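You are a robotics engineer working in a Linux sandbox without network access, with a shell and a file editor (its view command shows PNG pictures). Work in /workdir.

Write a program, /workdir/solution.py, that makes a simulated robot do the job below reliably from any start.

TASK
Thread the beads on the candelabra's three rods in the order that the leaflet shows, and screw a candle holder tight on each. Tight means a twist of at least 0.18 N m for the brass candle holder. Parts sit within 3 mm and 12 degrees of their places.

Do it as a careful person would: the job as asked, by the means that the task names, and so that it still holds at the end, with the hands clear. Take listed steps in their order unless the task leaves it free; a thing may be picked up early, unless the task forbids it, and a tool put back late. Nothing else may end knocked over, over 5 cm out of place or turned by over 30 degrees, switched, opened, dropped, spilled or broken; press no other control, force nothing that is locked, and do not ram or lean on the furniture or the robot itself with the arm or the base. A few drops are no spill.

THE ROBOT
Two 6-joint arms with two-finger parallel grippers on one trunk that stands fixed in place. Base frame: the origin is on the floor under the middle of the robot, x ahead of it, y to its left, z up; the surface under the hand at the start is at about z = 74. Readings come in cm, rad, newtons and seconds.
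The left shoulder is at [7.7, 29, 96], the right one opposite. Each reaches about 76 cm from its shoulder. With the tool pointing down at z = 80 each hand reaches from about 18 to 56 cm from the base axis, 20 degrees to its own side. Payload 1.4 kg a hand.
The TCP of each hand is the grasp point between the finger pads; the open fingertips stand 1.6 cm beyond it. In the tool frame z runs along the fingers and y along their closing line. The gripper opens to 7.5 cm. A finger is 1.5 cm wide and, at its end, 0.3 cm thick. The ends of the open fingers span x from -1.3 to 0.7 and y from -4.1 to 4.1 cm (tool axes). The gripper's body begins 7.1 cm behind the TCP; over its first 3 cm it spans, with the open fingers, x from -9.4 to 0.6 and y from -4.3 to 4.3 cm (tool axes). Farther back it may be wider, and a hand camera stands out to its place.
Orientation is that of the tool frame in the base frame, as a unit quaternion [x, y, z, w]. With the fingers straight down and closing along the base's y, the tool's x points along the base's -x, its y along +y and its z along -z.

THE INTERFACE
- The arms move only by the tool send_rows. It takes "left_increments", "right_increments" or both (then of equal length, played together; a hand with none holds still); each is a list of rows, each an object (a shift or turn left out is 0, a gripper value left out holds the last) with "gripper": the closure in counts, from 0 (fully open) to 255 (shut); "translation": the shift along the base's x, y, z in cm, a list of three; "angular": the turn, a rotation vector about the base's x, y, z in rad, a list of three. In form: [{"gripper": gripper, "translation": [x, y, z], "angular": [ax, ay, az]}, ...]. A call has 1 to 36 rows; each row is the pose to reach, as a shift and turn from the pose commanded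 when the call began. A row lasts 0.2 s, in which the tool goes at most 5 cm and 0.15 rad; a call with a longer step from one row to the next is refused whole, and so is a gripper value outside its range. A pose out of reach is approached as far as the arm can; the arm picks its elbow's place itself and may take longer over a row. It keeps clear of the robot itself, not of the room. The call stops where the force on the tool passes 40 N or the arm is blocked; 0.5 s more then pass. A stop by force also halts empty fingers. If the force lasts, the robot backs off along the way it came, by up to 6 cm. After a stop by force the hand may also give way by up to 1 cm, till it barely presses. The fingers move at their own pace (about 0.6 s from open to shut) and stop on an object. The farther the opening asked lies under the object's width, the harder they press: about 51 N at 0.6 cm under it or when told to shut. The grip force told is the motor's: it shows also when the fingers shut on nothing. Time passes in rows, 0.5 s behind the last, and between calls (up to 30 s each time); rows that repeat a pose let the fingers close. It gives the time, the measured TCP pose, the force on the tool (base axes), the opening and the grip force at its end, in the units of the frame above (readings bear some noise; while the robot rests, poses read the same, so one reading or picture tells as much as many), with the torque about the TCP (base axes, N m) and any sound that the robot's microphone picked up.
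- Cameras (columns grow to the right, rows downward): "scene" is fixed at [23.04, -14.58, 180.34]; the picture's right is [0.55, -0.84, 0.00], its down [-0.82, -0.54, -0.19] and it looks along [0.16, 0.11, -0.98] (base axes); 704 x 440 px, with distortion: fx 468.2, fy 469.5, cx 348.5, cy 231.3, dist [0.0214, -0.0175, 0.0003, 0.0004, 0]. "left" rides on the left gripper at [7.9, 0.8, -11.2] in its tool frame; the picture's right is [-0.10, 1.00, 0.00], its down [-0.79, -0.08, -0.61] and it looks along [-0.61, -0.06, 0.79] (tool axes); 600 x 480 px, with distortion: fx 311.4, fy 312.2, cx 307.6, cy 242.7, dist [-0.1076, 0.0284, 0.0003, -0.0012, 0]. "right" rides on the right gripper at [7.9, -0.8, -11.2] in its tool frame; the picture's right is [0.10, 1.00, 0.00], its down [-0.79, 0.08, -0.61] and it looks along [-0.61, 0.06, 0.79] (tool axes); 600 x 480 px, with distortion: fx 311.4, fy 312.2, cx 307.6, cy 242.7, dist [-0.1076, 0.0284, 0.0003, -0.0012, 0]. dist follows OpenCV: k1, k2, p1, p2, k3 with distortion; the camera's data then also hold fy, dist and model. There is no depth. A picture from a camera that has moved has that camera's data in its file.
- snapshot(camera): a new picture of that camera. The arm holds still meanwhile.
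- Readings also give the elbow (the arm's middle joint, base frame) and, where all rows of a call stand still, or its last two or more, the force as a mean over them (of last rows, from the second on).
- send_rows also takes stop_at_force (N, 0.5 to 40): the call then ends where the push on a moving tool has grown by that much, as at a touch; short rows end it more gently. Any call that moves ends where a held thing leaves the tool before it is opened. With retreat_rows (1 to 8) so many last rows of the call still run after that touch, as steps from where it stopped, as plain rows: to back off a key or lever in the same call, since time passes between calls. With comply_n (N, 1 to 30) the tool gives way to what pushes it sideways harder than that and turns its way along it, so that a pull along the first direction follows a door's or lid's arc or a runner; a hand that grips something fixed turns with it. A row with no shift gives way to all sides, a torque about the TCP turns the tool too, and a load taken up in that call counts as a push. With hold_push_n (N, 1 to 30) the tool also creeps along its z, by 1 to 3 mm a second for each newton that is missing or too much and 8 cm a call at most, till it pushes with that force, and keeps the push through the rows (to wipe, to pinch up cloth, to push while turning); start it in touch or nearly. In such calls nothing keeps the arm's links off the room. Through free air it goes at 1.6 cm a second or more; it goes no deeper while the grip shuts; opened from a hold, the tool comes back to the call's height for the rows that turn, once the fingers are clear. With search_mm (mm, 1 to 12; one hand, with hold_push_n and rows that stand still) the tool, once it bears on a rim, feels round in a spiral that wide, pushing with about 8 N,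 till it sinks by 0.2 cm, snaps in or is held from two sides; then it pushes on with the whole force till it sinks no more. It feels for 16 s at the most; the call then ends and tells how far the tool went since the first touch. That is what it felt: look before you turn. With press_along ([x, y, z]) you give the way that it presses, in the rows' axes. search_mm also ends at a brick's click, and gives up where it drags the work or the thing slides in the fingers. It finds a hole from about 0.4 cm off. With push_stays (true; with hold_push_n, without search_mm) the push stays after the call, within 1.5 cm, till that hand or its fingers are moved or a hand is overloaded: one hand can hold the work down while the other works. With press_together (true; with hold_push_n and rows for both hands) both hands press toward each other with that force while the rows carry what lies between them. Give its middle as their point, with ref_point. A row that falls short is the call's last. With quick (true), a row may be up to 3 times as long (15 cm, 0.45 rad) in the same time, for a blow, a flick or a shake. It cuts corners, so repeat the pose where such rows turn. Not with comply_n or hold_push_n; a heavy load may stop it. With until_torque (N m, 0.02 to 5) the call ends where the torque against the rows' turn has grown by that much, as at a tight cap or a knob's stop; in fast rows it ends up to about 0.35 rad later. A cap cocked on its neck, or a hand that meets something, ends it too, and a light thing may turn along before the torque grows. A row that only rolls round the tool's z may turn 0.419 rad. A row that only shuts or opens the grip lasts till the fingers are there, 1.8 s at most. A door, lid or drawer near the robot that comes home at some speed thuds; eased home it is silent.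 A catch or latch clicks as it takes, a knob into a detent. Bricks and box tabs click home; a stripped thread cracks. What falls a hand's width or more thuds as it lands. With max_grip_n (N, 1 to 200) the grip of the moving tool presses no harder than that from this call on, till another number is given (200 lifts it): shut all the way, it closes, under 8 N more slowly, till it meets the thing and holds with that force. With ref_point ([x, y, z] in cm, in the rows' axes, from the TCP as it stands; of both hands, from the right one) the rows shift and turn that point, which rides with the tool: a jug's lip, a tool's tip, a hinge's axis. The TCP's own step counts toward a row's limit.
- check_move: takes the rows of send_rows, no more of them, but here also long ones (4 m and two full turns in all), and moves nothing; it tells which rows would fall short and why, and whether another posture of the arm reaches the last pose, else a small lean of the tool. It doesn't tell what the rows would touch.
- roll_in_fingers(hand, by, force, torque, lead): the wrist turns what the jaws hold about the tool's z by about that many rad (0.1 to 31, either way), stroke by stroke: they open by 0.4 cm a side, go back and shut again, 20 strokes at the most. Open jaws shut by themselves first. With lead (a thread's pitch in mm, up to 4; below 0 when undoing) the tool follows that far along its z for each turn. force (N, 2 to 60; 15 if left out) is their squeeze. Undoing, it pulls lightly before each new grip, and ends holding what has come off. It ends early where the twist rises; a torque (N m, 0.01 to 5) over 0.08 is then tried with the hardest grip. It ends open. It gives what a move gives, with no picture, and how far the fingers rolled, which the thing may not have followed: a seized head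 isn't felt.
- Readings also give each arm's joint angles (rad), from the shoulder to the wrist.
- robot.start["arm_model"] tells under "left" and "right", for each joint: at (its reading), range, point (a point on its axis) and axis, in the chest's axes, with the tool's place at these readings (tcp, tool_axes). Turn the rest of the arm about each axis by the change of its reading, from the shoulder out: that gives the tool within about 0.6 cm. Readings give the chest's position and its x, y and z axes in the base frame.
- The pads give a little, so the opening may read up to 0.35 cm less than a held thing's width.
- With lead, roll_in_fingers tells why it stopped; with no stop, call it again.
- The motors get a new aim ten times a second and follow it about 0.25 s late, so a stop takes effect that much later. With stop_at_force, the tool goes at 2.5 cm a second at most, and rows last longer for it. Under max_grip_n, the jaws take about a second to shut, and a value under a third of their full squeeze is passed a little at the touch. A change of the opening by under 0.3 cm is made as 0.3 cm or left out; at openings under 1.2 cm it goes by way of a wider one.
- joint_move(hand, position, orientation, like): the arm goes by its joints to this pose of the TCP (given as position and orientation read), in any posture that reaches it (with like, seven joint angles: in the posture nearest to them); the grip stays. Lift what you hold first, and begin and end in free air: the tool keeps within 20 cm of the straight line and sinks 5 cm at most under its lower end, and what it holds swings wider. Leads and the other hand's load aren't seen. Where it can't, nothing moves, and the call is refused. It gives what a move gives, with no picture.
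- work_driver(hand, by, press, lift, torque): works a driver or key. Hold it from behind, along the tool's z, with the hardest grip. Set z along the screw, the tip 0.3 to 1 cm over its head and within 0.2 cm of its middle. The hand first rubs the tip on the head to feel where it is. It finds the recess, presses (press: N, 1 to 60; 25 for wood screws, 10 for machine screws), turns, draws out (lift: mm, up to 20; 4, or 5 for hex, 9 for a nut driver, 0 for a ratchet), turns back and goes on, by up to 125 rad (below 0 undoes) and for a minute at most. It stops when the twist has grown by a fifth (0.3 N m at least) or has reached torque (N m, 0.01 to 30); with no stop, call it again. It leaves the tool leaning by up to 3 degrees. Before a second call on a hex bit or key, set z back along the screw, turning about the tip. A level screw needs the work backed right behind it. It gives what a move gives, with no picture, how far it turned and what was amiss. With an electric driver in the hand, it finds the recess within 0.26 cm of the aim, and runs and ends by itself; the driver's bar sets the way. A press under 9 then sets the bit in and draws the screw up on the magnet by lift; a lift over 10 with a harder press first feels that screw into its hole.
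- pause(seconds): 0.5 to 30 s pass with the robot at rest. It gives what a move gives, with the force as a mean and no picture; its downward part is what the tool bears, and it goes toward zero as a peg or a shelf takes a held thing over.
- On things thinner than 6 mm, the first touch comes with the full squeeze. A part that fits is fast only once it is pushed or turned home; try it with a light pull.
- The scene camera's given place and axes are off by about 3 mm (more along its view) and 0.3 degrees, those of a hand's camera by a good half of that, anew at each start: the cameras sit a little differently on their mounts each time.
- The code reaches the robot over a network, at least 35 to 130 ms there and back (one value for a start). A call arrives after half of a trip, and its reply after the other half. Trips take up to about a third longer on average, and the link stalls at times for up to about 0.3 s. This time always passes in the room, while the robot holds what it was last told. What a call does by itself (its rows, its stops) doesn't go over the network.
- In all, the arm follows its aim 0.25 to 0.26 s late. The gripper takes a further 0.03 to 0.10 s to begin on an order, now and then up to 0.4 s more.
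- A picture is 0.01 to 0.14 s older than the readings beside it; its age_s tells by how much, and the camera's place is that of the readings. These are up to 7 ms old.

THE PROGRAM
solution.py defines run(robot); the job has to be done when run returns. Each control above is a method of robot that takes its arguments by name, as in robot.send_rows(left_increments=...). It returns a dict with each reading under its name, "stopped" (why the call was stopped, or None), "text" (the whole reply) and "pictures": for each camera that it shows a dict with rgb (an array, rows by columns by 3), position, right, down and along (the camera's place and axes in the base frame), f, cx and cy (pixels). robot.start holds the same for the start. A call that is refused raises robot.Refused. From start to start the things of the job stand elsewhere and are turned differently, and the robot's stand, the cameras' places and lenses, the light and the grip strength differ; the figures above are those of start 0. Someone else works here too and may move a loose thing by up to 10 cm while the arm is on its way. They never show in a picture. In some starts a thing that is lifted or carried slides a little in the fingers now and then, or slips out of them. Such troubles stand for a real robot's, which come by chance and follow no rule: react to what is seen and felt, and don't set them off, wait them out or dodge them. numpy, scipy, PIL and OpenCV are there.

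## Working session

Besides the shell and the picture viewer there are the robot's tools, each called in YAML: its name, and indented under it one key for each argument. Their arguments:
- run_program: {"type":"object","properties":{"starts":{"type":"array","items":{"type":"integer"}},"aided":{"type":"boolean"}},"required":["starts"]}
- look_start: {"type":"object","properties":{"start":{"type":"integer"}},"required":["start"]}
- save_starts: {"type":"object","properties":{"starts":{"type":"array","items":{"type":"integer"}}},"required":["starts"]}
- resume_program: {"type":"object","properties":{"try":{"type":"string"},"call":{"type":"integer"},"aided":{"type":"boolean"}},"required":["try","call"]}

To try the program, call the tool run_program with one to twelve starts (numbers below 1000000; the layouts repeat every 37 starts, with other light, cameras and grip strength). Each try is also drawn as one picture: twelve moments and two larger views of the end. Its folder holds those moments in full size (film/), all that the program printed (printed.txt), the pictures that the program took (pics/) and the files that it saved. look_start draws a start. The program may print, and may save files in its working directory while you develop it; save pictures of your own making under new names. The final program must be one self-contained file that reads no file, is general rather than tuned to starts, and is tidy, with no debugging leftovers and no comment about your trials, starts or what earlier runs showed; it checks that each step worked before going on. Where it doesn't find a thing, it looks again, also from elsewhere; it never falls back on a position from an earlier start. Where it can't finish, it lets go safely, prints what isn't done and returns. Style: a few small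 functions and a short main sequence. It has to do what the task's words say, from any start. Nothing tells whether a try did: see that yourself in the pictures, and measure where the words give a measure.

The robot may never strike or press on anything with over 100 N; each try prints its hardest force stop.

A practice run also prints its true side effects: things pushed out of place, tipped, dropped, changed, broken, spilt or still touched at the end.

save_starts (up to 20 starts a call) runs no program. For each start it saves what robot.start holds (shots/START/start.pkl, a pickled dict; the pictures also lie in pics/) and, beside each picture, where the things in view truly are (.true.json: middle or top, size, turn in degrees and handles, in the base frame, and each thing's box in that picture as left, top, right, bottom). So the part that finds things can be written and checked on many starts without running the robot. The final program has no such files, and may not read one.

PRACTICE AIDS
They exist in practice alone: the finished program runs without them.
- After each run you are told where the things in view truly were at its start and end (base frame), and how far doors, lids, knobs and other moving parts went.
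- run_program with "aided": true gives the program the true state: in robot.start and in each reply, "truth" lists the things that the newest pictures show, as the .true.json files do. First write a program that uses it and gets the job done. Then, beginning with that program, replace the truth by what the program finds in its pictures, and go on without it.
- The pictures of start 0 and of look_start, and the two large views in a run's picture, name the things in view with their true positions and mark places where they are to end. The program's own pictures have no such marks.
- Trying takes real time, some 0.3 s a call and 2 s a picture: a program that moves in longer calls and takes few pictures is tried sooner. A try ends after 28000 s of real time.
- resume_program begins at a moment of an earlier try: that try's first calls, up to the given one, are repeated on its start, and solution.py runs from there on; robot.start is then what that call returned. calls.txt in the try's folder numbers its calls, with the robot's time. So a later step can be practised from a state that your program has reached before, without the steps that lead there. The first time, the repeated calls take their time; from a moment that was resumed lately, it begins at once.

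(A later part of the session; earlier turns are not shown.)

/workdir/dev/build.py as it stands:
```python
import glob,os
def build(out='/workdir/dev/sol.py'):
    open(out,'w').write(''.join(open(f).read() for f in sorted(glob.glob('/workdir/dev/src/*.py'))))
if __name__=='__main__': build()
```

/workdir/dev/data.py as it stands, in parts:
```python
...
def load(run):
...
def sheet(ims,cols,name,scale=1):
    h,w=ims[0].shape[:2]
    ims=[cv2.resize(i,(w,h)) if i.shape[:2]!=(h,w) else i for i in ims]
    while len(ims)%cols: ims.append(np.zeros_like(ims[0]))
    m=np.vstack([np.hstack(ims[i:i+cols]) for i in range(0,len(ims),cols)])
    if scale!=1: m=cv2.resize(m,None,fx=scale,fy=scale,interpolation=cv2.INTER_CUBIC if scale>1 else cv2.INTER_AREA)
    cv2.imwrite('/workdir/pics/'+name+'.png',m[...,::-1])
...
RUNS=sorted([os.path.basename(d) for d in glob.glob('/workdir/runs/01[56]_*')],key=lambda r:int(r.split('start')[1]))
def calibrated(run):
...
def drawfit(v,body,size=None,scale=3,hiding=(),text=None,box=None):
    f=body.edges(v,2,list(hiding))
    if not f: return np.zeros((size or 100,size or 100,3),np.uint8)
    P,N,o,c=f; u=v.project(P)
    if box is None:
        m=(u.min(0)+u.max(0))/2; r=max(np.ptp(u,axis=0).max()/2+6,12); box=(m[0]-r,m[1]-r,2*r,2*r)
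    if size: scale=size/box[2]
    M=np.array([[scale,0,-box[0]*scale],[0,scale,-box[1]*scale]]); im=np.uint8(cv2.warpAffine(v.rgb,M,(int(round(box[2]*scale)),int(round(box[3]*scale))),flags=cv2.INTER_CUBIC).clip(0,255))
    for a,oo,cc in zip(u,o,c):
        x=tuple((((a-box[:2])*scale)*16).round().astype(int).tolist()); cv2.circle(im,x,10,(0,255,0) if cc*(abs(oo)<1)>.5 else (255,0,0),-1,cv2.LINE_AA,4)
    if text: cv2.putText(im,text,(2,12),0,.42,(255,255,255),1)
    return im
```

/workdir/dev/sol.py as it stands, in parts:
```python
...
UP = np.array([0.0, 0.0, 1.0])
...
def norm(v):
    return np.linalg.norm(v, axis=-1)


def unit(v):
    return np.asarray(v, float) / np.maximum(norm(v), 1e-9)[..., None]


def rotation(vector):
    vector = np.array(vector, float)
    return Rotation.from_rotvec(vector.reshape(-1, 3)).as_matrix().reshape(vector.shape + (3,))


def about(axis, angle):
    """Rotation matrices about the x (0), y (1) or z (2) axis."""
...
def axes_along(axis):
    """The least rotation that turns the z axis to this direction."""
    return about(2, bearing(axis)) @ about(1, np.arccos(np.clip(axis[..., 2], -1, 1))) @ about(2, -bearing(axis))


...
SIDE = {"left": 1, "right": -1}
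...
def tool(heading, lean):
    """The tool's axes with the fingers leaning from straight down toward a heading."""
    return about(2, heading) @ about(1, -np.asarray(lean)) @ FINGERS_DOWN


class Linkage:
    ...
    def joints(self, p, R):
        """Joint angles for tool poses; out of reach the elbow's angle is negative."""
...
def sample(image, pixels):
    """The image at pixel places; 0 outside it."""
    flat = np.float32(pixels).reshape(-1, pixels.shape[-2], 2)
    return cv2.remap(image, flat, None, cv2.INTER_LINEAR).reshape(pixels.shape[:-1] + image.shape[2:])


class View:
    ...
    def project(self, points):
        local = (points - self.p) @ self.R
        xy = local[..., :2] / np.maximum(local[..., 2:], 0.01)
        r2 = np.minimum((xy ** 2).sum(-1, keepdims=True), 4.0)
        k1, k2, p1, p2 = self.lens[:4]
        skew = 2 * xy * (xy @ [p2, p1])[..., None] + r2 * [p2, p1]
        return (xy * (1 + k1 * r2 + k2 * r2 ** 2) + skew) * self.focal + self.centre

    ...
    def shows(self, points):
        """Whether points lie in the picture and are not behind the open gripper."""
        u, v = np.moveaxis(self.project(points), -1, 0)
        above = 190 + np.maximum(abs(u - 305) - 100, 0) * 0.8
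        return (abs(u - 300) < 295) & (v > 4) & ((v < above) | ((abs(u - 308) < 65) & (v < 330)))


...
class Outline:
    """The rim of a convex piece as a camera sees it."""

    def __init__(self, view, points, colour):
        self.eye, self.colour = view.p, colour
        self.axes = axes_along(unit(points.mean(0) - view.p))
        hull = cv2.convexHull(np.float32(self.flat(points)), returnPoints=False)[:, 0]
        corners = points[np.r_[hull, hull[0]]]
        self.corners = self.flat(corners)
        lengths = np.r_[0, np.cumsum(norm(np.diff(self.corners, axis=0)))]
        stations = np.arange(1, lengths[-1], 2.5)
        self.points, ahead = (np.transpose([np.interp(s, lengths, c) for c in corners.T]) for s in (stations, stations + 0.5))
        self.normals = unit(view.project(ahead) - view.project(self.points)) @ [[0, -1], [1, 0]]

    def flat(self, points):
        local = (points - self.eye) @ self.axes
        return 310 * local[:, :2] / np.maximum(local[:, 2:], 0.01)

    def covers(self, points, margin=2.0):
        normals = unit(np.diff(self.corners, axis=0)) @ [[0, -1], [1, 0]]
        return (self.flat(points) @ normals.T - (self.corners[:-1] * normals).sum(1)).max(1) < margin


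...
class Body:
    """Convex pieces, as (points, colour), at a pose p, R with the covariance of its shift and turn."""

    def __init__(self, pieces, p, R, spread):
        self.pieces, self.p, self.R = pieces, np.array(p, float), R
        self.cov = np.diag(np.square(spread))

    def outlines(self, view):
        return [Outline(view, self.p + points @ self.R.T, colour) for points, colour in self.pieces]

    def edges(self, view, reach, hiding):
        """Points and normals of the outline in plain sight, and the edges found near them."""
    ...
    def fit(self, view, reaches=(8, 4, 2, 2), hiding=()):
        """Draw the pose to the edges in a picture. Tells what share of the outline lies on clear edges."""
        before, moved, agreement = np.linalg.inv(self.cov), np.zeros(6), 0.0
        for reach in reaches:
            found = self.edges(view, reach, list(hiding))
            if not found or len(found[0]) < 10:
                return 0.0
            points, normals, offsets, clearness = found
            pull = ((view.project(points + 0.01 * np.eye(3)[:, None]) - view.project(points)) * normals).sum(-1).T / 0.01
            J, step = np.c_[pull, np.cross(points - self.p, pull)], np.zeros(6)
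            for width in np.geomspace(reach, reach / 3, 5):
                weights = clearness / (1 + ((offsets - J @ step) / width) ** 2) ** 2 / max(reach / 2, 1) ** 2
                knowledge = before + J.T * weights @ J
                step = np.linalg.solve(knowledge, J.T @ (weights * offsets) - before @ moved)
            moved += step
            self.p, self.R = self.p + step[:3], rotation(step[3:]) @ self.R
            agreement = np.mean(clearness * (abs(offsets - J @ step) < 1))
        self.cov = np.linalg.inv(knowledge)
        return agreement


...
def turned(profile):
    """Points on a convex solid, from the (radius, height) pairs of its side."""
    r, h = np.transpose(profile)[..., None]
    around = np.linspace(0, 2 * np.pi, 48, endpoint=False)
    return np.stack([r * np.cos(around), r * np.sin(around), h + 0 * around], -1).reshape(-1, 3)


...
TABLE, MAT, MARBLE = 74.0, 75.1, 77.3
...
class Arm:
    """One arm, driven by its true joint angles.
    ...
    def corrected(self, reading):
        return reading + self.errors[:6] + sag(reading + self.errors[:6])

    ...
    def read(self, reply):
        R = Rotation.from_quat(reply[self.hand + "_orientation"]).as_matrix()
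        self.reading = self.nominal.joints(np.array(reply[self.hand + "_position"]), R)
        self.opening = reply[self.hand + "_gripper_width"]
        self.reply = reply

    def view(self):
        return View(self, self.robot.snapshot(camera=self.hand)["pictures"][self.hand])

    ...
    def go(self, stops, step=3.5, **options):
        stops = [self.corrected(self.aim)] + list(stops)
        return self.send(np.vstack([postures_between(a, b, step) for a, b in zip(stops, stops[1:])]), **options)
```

View /workdir/pics/a.png

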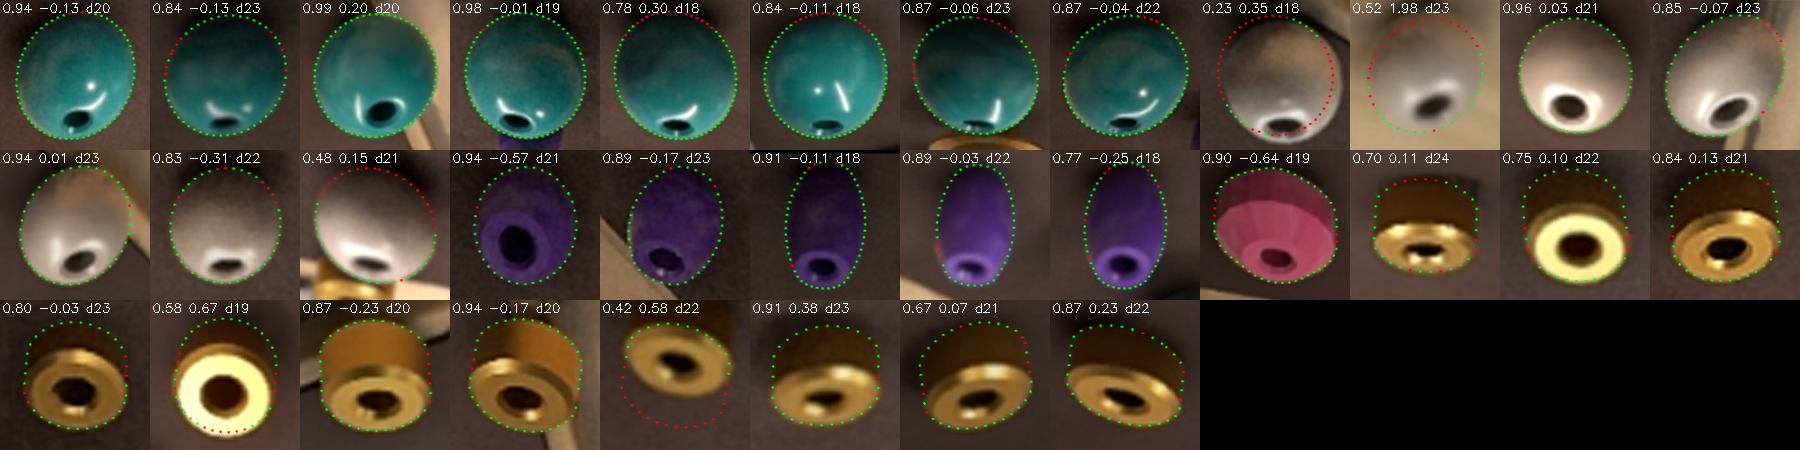

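```bash
cd /workdir/dev; cat > src/c_fit.py <<'E'


# ---------------------------------------------------------------- fitting outlines to pictures

class Outline:
    """The rim of a convex piece as a camera sees it."""

    def __init__(self, view, points, colour):
        self.eye, self.colour = view.p, colour
        self.axes = axes_along(unit(points.mean(0) - view.p))
        hull = cv2.convexHull(np.float32(self.flat(points)), returnPoints=False)[:, 0]
        corners = points[np.r_[hull, hull[0]]]
        self.corners = self.flat(corners)
        lengths = np.r_[0, np.cumsum(norm(np.diff(self.corners, axis=0)))]
        stations = np.arange(1, lengths[-1], 2.5)
        self.points, ahead = (np.transpose([np.interp(s, lengths, c) for c in corners.T]) for s in (stations, stations + 0.5))
        self.normals = unit(view.project(ahead) - view.project(self.points)) @ [[0, -1], [1, 0]]

    def flat(self, points):
        local = (points - self.eye) @ self.axes
        return 310 * local[:, :2] / np.maximum(local[:, 2:], 0.01)

    def covers(self, points, margin=2.0):
        normals = unit(np.diff(self.corners, axis=0)) @ [[0, -1], [1, 0]]
        return (self.flat(points) @ normals.T - (self.corners[:-1] * normals).sum(1)).max(1) < margin


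def edge_profiles(view, colour, pixels, normals, reach):
    """In half-pixel steps along each normal: the picture's slope, and its clearness as that colour's rim."""
    places = pixels[:, None] + np.arange(-reach - 2.5, reach + 2.6, 0.5)[:, None] * normals[:, None]
    slope = norm(gaussian_filter1d(sample(view.rgb, places), 1.4, axis=1, order=1))[:, 5:-5] / np.exp(view.arm.wood[1])
    like = sample(view.like(colour), places)
    return slope, slope / 0.025 * np.clip(0.3 + like[:, :-10] - 0.7 * like[:, 10:], 0.03, 1)


def nearest_edges(slope, clearness):
    """The offset in pixels of the likeliest edge in each profile, and how clear it is: 0 to 1."""
    before, at, after = slope[:, :-2], slope[:, 1:-1], slope[:, 2:]
    steps = (np.arange(at.shape[1]) - at.shape[1] // 2) / 2
    clearness = clearness[:, 1:-1] * (at >= before) * (at > after)
    best = np.arange(len(at)), (np.sqrt(clearness) * (1.6 - abs(steps) / steps[-1])).argmax(1)
    offsets = steps + np.clip(0.25 * (after - before) / np.maximum(2 * at - before - after, 1e-6), -0.25, 0.25)
    return offsets[best], np.minimum(clearness[best], 1)


def common_shift(normals, clearness):
    """The shift in the picture that puts most of an outline on edges, as offsets along its normals."""
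    reach = clearness.shape[1] // 4
    shifts = np.mgrid[-reach:reach + 1, -reach:reach + 1].reshape(2, -1).T
    offsets = shifts[norm(shifts) <= reach] @ normals.T
    votes = np.sqrt(np.minimum(clearness, 3))[np.arange(len(normals)), np.int32(2 * (offsets + reach) + 0.5)].sum(1)
    return offsets[(votes * (1 - 0.15 * (offsets ** 2).max(1) / reach ** 2)).argmax()], np.ones(len(normals))


class Body:
    """Convex pieces, as (points, colour), at a pose p, R with the covariance of its shift and turn."""

    def __init__(self, pieces, p, R, spread):
        self.pieces, self.p, self.R = pieces, np.array(p, float), R
        self.cov = np.diag(np.square(spread))

    def outlines(self, view):
        return [Outline(view, self.p + points @ self.R.T, colour) for points, colour in self.pieces]

    def rim(self, view, reach, hiding):
        """Points and normals of the outline in plain sight, and the edge profiles across them."""
        outlines, found = self.outlines(view), []
        for outline in outlines:
            free = view.shows(outline.points)
            for other in outlines + list(hiding):
                if other is not outline and other.colour != "marble":
                    free &= ~other.covers(outline.points)
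            if free.any():
                points, normals = outline.points[free], outline.normals[free]
                found.append((points, normals, *edge_profiles(view, outline.colour, view.project(points), normals, reach)))
        return [np.concatenate(column) for column in zip(*found)]

    def fit(self, view, search=10, hiding=()):
        """Draw the pose to the edges in a picture. Tells what share of the outline lies on clear edges."""
        before, moved = np.linalg.inv(self.cov), np.zeros(6)
        for stage, reach in enumerate((search, 5, 3, 2.5)):
            found = self.rim(view, reach, hiding)
            if not found or len(found[0]) < 10:
                return 0.0
            points, normals, slope, clearness = found
            offsets, clearness = nearest_edges(slope, clearness) if stage else common_shift(normals, clearness)
            pull = ((view.project(points + 0.01 * np.eye(3)[:, None]) - view.project(points)) * normals).sum(-1).T / 0.01
            J, step = np.c_[pull, np.cross(points - self.p, pull)], np.zeros(6)
            for width in np.geomspace(reach, reach / 3, 5):
                weights = clearness / (1 + ((offsets - J @ step) / width) ** 2) ** 2
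                knowledge = before + J.T * weights @ J
                step = np.linalg.solve(knowledge, J.T @ (weights * offsets) - before @ moved)
            moved += step
            self.p, self.R = self.p + step[:3], rotation(step[3:]) @ self.R
        self.cov = np.linalg.inv(knowledge)
        return np.mean(clearness * (abs(offsets - J @ step) < 1))
E
python3 build.py; sed -i 's/f=body.edges(v,2,list(hiding))/f=body.rim(v,3,hiding)/; s/P,N,o,c=f; u=v.project(P)/P,N=f[:2]; o,c=nearest_edges(*f[2:]); u=v.project(P)/' data.py; python3 t_fit.py
cat > t_base.py <<'E'
from data import *
import time
rng=np.random.default_rng(0); S=[]; ims=[]
a=np.linspace(0,2*np.pi,48,endpoint=False)+np.pi/48
def pieces(R=3,top=0):
    slab=np.c_[np.sign(np.cos(a))*(4.2-R)+R*np.cos(a),np.sign(np.sin(a))*(11.5-R)+R*np.sin(a),0*a+top]
    return [(slab,'marble')]+[(turned([(.3,0),(.3,h-.1),(.22,h)])+[0,y,0],'gold') for y,h in ((-7.8,11.3),(0,14.5),(7.8,11.3))]
for run in RUNS:
    arms,V,b,base,T=calibrated(run); u=[u for u in T if 'base' in u['name']][0]; c=np.r_[u['c'][:2],MARBLE]; n=0
    for v in V:
        d=norm(c+10*UP-v.p)
        B=Body(pieces(),np.r_[base[0],MARBLE],about(2,base[1]),[.5,.5,.25,.01,.01,.03])
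        tips=B.p+np.array([[0,-7.8,11.3],[0,0,14.5],[0,7.8,11.3]])@B.R.T
        if d>30 or v.shows(tips).sum()<2: continue
        q=B.fit(v,12); e=B.p-c; S.append([*e,*Rotation.from_matrix(B.R@about(2,base[1]).T).as_rotvec(),q,d]); n+=1
        if n<3: ims.append(drawfit(v,B,450,text='%s %.2f %s'%(run,q,e)))
S=np.array(S); print(len(S),np.median(S,0),np.std(S,0),np.percentile(S[:,6],[0,10,50]))
sheet(ims[:12],4,'a')
E
python3 t_base.py
```

```text
154 11.896209239959717
teal bead 0 29 med [-0.018 -0.038  0.   ] mad [0.064 0.072 0.138] q [0.777 0.876] depth%: 0.00 sig 0.12
teal bead 1 4 med [0.064 0.054 0.453] mad [0.35  0.138 0.178] q [0.208 0.552] depth%: 2.13 sig 0.21
pearl 0 24 med [0.073 0.023 0.067] mad [0.096 0.145 0.22 ] q [0.662 0.819] depth%: 0.31 sig 0.20
pearl 1 17 med [ 0.06  -0.017  0.055] mad [0.139 0.222 0.226] q [0.484 0.852] depth%: 0.24 sig 0.19
purple bead 0 22 med [ 0.018  0.011 -0.112] mad [0.061 0.049 0.163] q [0.729 0.895] depth%: -0.60 sig 0.18
purple bead 1 3 med [-0.067  0.059  0.042] mad [0.    0.021 0.107] q [0.804 0.906] depth%: 0.21 sig 0.17
pink bead 0 19 med [ 0.02  -0.008 -0.613] mad [0.057 0.088 0.226] q [0.694 0.867] depth%: -2.84 sig 0.20
pink bead 1 6 med [ 0.097 -0.001 -0.138] mad [0.127 0.111 0.591] q [0.641 0.747] depth%: -0.58 sig 0.21
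gold spacer 0 28 med [0.015 0.027 0.082] mad [0.109 0.117 0.184] q [0.696 0.807] depth%: 0.38 sig 0.29
gold spacer 1 2 med [-0.088  0.076 -0.173] mad [0.099 0.073 0.038] q [0.872 0.904] depth%: -0.86 sig 0.21
32 [ 0.041 -0.018 -0.201 -0.002  0.004  0.002  0.928 26.896] [0.115 0.089 0.093 0.003 0.006 0.008 0.036 2.625] [0.815 0.89  0.928]
```

View /workdir/pics/a.png

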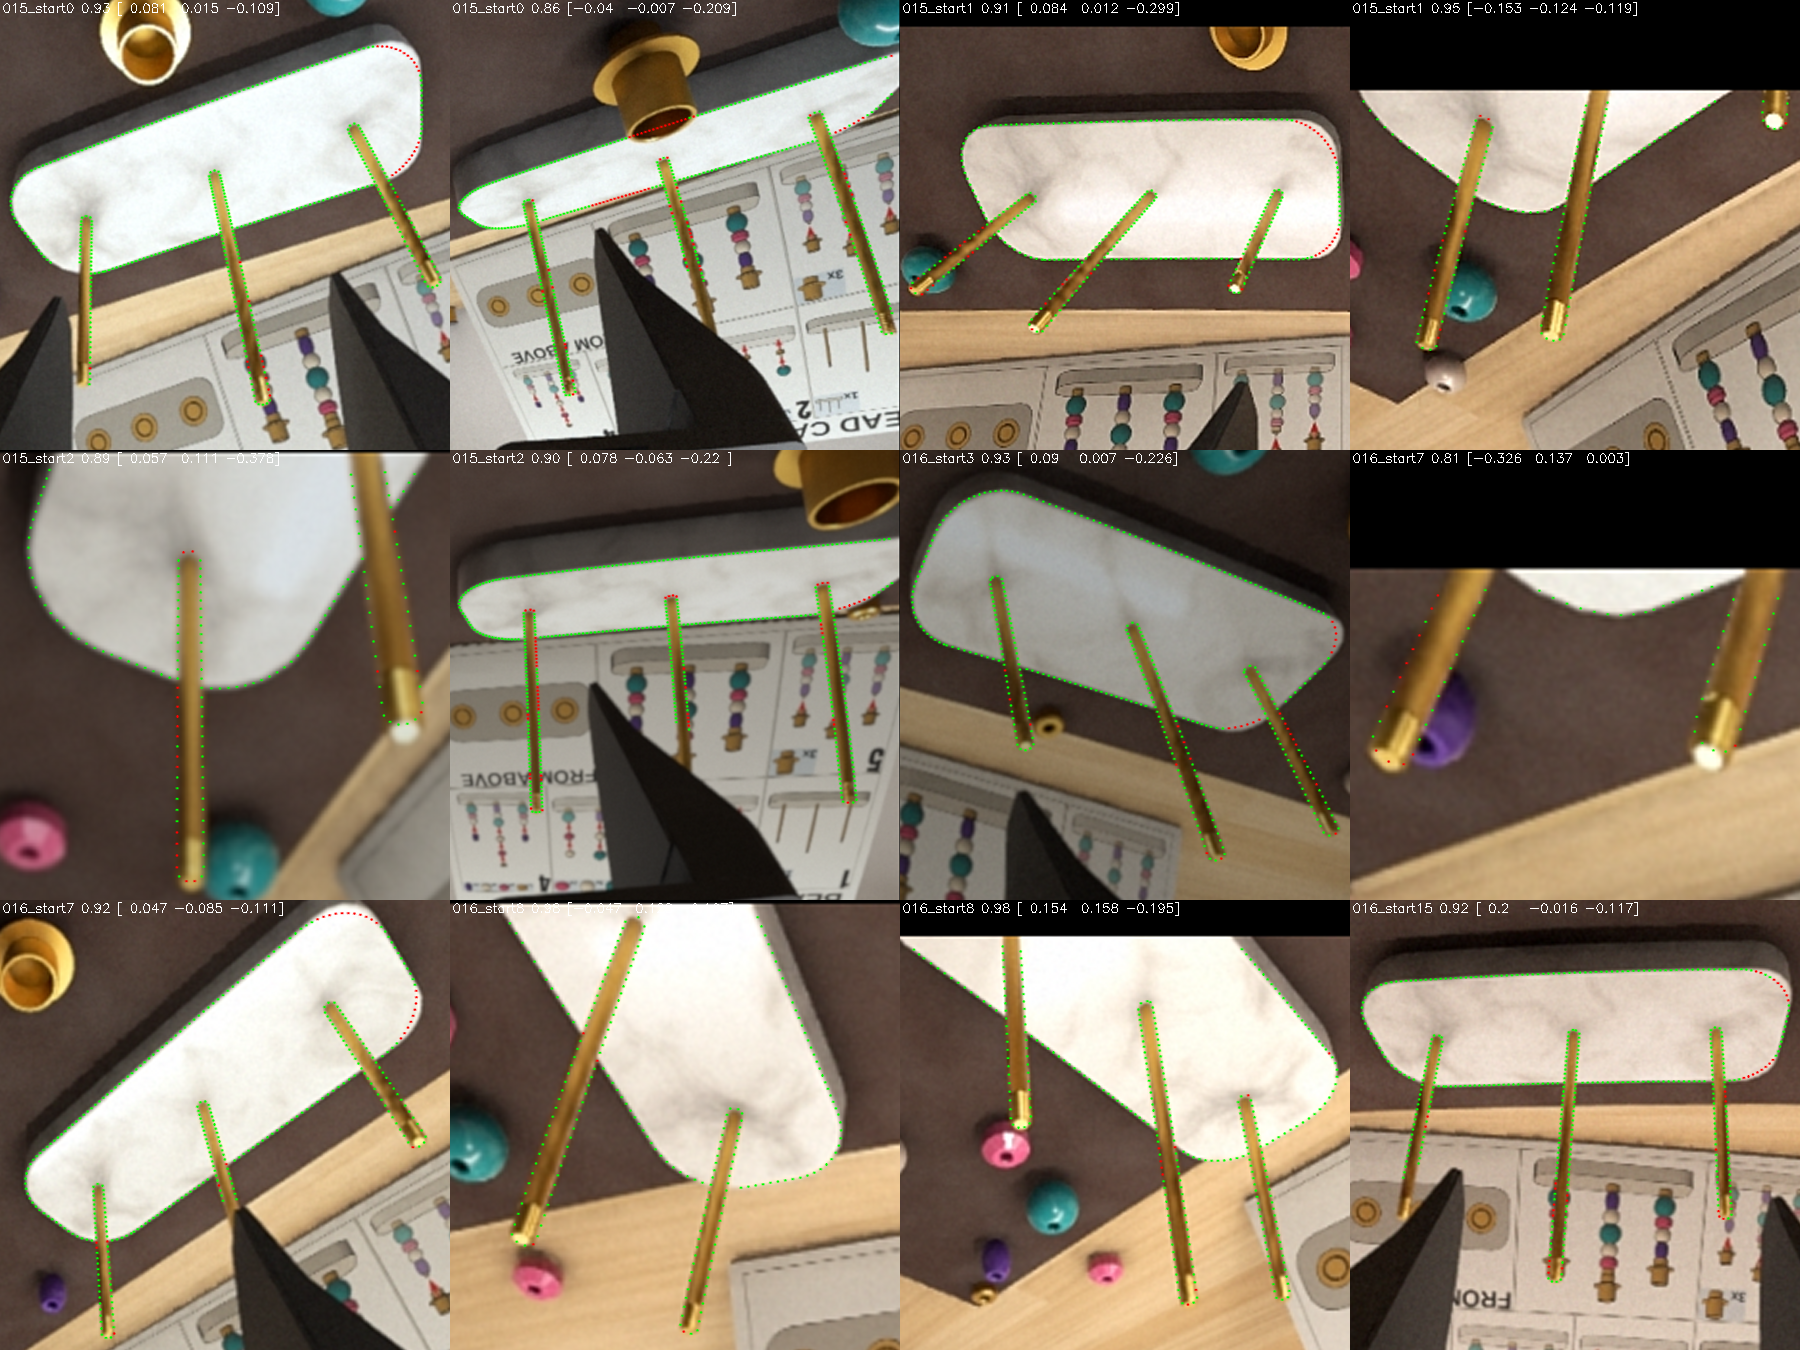

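```bash
cd /workdir/dev; cat > t_base2.py <<'E'
from data import *
a=np.linspace(0,2*np.pi,48,endpoint=False)+np.pi/48
def pieces(x):
    w,l,R,s,r,h1,h2,r2=x
    slab=np.c_[np.sign(np.cos(a))*(w-R)+R*np.cos(a),np.sign(np.sin(a))*(l-R)+R*np.sin(a),0*a]
    P=[(slab,'marble')]
    for y,h in ((-s,h1),(0,h2),(s,h1)): P+=[(turned([(r,0),(r,h-.75)])+[0,y,0],'gold'),(turned([(r2,h-.75),(r2,h-.06),(r2-.06,h)])+[0,y,0],'gold')]
    return P
D=[]; x=np.array([4.2,11.5,2.7,7.8,.3,11.5,14.7,.26])
for run in RUNS:
    arms,V,b,base,T=calibrated(run); u=[u for u in T if 'base' in u['name']][0]; c=np.r_[u['c'][:2],77.1]
    for v in V:
        B=Body(pieces(x),np.r_[base[0],77.1],about(2,base[1]),[.5,.5,.25,.01,.01,.03])
        tips=B.p+np.array([[0,-7.8,11.3],[0,0,14.5],[0,7.8,11.3]])@B.R.T
        if norm(c+10*UP-v.p)>33 or v.shows(tips).sum()<2: continue
        B.fit(v,12); v.maps={k:m for k,m in v.maps.items() if k in('gold','marble')}; D.append((v,B.p,B.R,c))
print(len(D))
for it in range(3):
    A=[];E=[]
    for v,p,R,c in D:
        B=Body(pieces(x),p,R,[.5,.5,.25,.01,.01,.03]); q=B.fit(v,3); P,N,sl,cl=B.rim(v,3,[]); o,w=nearest_edges(sl,cl); L=(P-B.p)@B.R
        pull=((v.project(P+.01*np.eye(3)[:,None])-v.project(P))*N).sum(-1).T/.01; pl=pull@B.R
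        slab=(abs(L[:,2])<.01)&((abs(L[:,0])>1)|(abs(L[:,1])>9)); k=np.round(L[:,1]/x[3]); h=np.where(k==0,x[6],x[5]); stud=~slab&(L[:,2]>h-.74); tip=stud&(L[:,2]>h-.07)
        rad=(unit((L-np.c_[0*k,k*x[3],0*k])*[1,1,0])*pl).sum(1)
        corner=slab&(abs(L[:,0])>1.2)&(abs(L[:,1])>8.5)
        S=np.c_[slab*np.sign(L[:,0])*pl[:,0],slab*np.sign(L[:,1])*pl[:,1],~slab*k*pl[:,1],(~slab&~stud)*rad,tip*(k!=0)*pl[:,2],tip*(k==0)*pl[:,2],stud*rad]
        w=np.sqrt(w/(1+(o/1.)**2)**2*~corner); J=np.c_[pull,np.cross(P-B.p,pull)]*w[:,None]; M=np.c_[S,o]*w[:,None]
        J=np.r_[J,np.diag(1/np.array([.5,.5,.25,.01,.01,.03]))]; M=np.r_[M,np.zeros((6,8))]
        A.append(M-J@np.linalg.lstsq(J,M,rcond=None)[0]); E.append([*(B.p-c),q])
    A=np.vstack(A); cols=[0,2,3,4,5,6]; d=np.linalg.lstsq(A[:,cols],A[:,7],rcond=None)[0]; x[[0,3,4,5,6,7]]+=d*1.2; print(x,np.median(E,0),np.std(E,0))
E
python3 t_base2.py
```

```text
46
[ 4.183 11.5    2.7    7.81   0.284 11.396 14.625  0.263] [ 0.081 -0.015 -0.096  0.91 ] [0.12  0.106 0.127 0.032]
[ 4.182 11.5    2.7    7.812  0.282 11.342 14.58   0.27 ] [ 0.067 -0.015 -0.035  0.921] [0.11  0.085 0.088 0.029]
[ 4.184 11.5    2.7    7.812  0.282 11.309 14.551  0.273] [ 0.064 -0.009 -0.027  0.921] [0.108 0.084 0.09  0.032]
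```

```bash
cd /workdir; cat > solution.py <<'E'
import sys,pickle; sys.path.insert(0,'/workdir/dev')
from sol import *
def run(robot):
    rng=np.random.default_rng(0); log=[]
    for h in SIDE:
        a=Arm(robot,h); s=SIDE[h]
        for P,head,lean in (([40,22,99],-.2,.3),([48,10,99],-.6,.65),([30,38,90],.5,.1)):
            p=np.array(P)*[1,s,1.]; R=tool(head*s,lean)
            for k in range(25):
                if k: p=p+rng.normal(size=3)*rng.choice([.1,.3,1.])*[1,1,.5]
                q=a.linkage.joints(p,R); before=a.q; aim0=a.corrected(a.aim)
                st=a.go([q]); q1=a.q
                if k%5==0: a.read(robot.pause(seconds=1.))
                log.append((h,k,before,aim0,q,q1,a.q,st,a.reply[h+'_ft_force']))
        a.go([a.linkage.joints(np.array([24,30.*s,99]),tool(0,.2))])
    pickle.dump(log,open('fr.pkl','wb'))
E
```

```text
(no output)
```

run_program:
  starts: [18,36]

```text
start 18: the program ran to its end; ended at 180 s after 182 calls; force stops 0; side effects: none; picture: runs/017_start18/film.png
truly, at the start (base frame, cm): candelabra base middle [61.1, -6.3, 83.5], turned -101.0 degrees; gold spacer bead middle [69.8, 3.4, 75.6], turned 20.0 degrees; large teal bead middle [51.9, -29.7, 76.6], turned 57.0 degrees; pink faceted bead middle [42.1, -20.6, 76.0], turned -33.0 degrees; large cream pearl middle [54.3, 31.9, 75.1], turned 115.0 degrees; purple barrel bead middle [47.0, -31.2, 76.4], turned 168.0 degrees; gold spacer bead middle [44.5, 5.8, 75.6], turned -79.0 degrees; purple barrel bead middle [60.1, -35.4, 76.4], turned 127.0 degrees; large cream pearl middle [52.7, 21.7, 76.1], turned -160.0 degrees; large teal bead middle [40.5, -31.6, 76.6], turned 81.0 degrees; large cream pearl middle [65.5, 11.1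, 76.1], turned -125.0 degrees; pink faceted bead middle [68.1, -34.6, 74.9], turned -12.0 degrees; gold spacer bead middle [52.6, -37.3, 75.6], turned 84.0 degrees; gold spacer bead middle [47.9, -22.0, 75.6], turned 48.0 degrees; large teal bead middle [57.6, 17.2, 76.6], turned -146.0 degrees; pink faceted bead middle [62.5, 31.0, 74.9], turned -37.0 degrees
truly, at the end (base frame, cm): candelabra base middle [61.1, -6.3, 83.5], turned -101.0 degrees; gold spacer bead middle [69.8, 3.4, 75.6], turned 20.0 degrees; large teal bead middle [51.9, -29.7, 76.6], turned 57.0 degrees; pink faceted bead middle [42.1, -20.6, 76.0], turned -33.0 degrees; large cream pearl middle [54.3, 31.9, 75.1], turned 115.0 degrees; purple barrel bead middle [47.0, -31.2, 76.4], turned 168.0 degrees; gold spacer bead middle [44.5, 5.8, 75.6], turned -79.0 degrees; purple barrel bead middle [60.1, -35.4, 76.4], turned 127.0 degrees; large cream pearl middle [52.7, 21.7, 76.1], turned -160.0 degrees; large teal bead middle [40.5, -31.6, 76.6], turned 81.0 degrees; large cream pearl middle [65.5, 11.1, 76.1], turned -125.0 degrees; pink faceted bead middle [68.1, -34.6, 74.9], turned -12.0 degrees; gold spacer bead middle [52.6, -37.3, 75.6], turned 84.0 degrees; gold spacer bead middle [47.9, -22.0, 75.6], turned 48.0 degrees; large teal bead middle [57.6, 17.2, 76.6], turned -146.0 degrees; pink faceted bead middle [62.5, 31.0, 74.9], turned -37.0 degrees

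start 36: the program ran to its end; ended at 185 s after 182 calls; force stops 0; side effects: none; picture: runs/017_start36/film.png
truly, at the start (base frame, cm): candelabra base middle [54.9, -1.1, 83.5], turned -79.0 degrees; gold spacer bead middle [60.3, 14.7, 75.6], turned -65.0 degrees; large teal bead middle [56.7, -18.0, 76.6], turned -79.0 degrees; pink faceted bead middle [41.7, -29.2, 76.0], turned -12.0 degrees; large cream pearl middle [59.0, 25.6, 76.1], turned 156.0 degrees; purple barrel bead middle [59.3, -31.0, 76.4], turned 72.0 degrees; gold spacer bead middle [51.6, 14.1, 75.6], turned -123.0 degrees; purple barrel bead middle [71.7, -24.7, 75.0], turned -56.0 degrees; large cream pearl middle [31.7, 20.4, 76.2], turned 166.0 degrees; large teal bead middle [46.8, -33.3, 76.6], turned -165.0 degrees; large cream pearl middle [55.3, 23.0, 76.1], turned -79.0 degrees; pink faceted bead middle [65.1, -18.2, 76.0], turned -93.0 degrees; gold spacer bead middle [47.0, -27.4, 75.6], turned -4.0 degrees; gold spacer bead middle [48.0, -21.2, 75.6], turned -173.0 degrees; large teal bead middle [43.0, 4.0, 76.6], turned 119.0 degrees; pink faceted bead middle [37.3, 22.1, 76.0], turned -88.0 degrees
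truly, at the end (base frame, cm): candelabra base middle [54.9, -1.1, 83.5], turned -79.0 degrees; gold spacer bead middle [60.3, 14.7, 75.6], turned -65.0 degrees; large teal bead middle [56.7, -18.0, 76.6], turned -79.0 degrees; pink faceted bead middle [41.7, -29.2, 76.0], turned -12.0 degrees; large cream pearl middle [59.0, 25.6, 76.1], turned 156.0 degrees; purple barrel bead middle [59.3, -31.0, 76.4], turned 72.0 degrees; gold spacer bead middle [51.6, 14.1, 75.6], turned -123.0 degrees; purple barrel bead middle [71.7, -24.7, 75.0], turned -56.0 degrees; large cream pearl middle [31.7, 20.4, 76.2], turned 166.0 degrees; large teal bead middle [46.8, -33.3, 76.6], turned -165.0 degrees; large cream pearl middle [55.3, 23.0, 76.1], turned -79.0 degrees; pink faceted bead middle [65.1, -18.2, 76.0], turned -93.0 degrees; gold spacer bead middle [47.0, -27.4, 75.6], turned -4.0 degrees; gold spacer bead middle [48.0, -21.2, 75.6], turned -173.0 degrees; large teal bead middle [43.0, 4.0, 76.6], turned 119.0 degrees; pink faceted bead middle [37.3, 22.1, 76.0], turned -88.0 degrees
```

```bash
cd /workdir/dev; cat > /tmp/s7.py <<'E'
import sys; sys.path.insert(0,'/workdir/dev')
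from data import *
ims=[]
for run in ('017_start18','017_start36'):
    L=pickle.load(open(f'/workdir/runs/{run}/fr.pkl','rb'))
    for h in SIDE:
        E=[e for e in L if e[0]==h]; before,aim0,q,q1,q2=[np.array([e[i] for e in E]) for i in (2,3,4,5,6)]
        print(run,h,'creep',1000*abs(q2-q1)[::5].mean(0),[e[7] for e in E if e[7]])
        for j in range(6):
            im=np.full((220,300,3),255,np.uint8); cv2.line(im,(0,110),(300,110),(200,200,200)); cv2.line(im,(150,0),(150,220),(200,200,200))
            for k in (-10,-5,5,10): cv2.line(im,(0,110+k*8),(300,110+k*8),(230,230,230))
            for i in range(len(E)):
                x=np.clip((q[i,j]-before[i,j])*1000,-48,48); y=(q[i,j]-q1[i,j])*1000
                cv2.circle(im,(int(150+3*x),int(110-8*y)),2,[(255,0,0),(0,160,0),(0,0,255)][i//25],-1)
            ims.append(im)
sheet(ims,6,'a')
E
python3 /tmp/s7.py
```

```text
017_start18 left creep [0.605 0.37  0.765 0.696 0.749 0.57 ] []
017_start18 right creep [0.442 0.406 0.557 0.654 0.512 0.51 ] []
017_start36 left creep [0.442 0.24  0.43  0.597 0.518 0.384] []
017_start36 right creep [0.403 0.49  0.816 0.627 0.408 0.343] []
```

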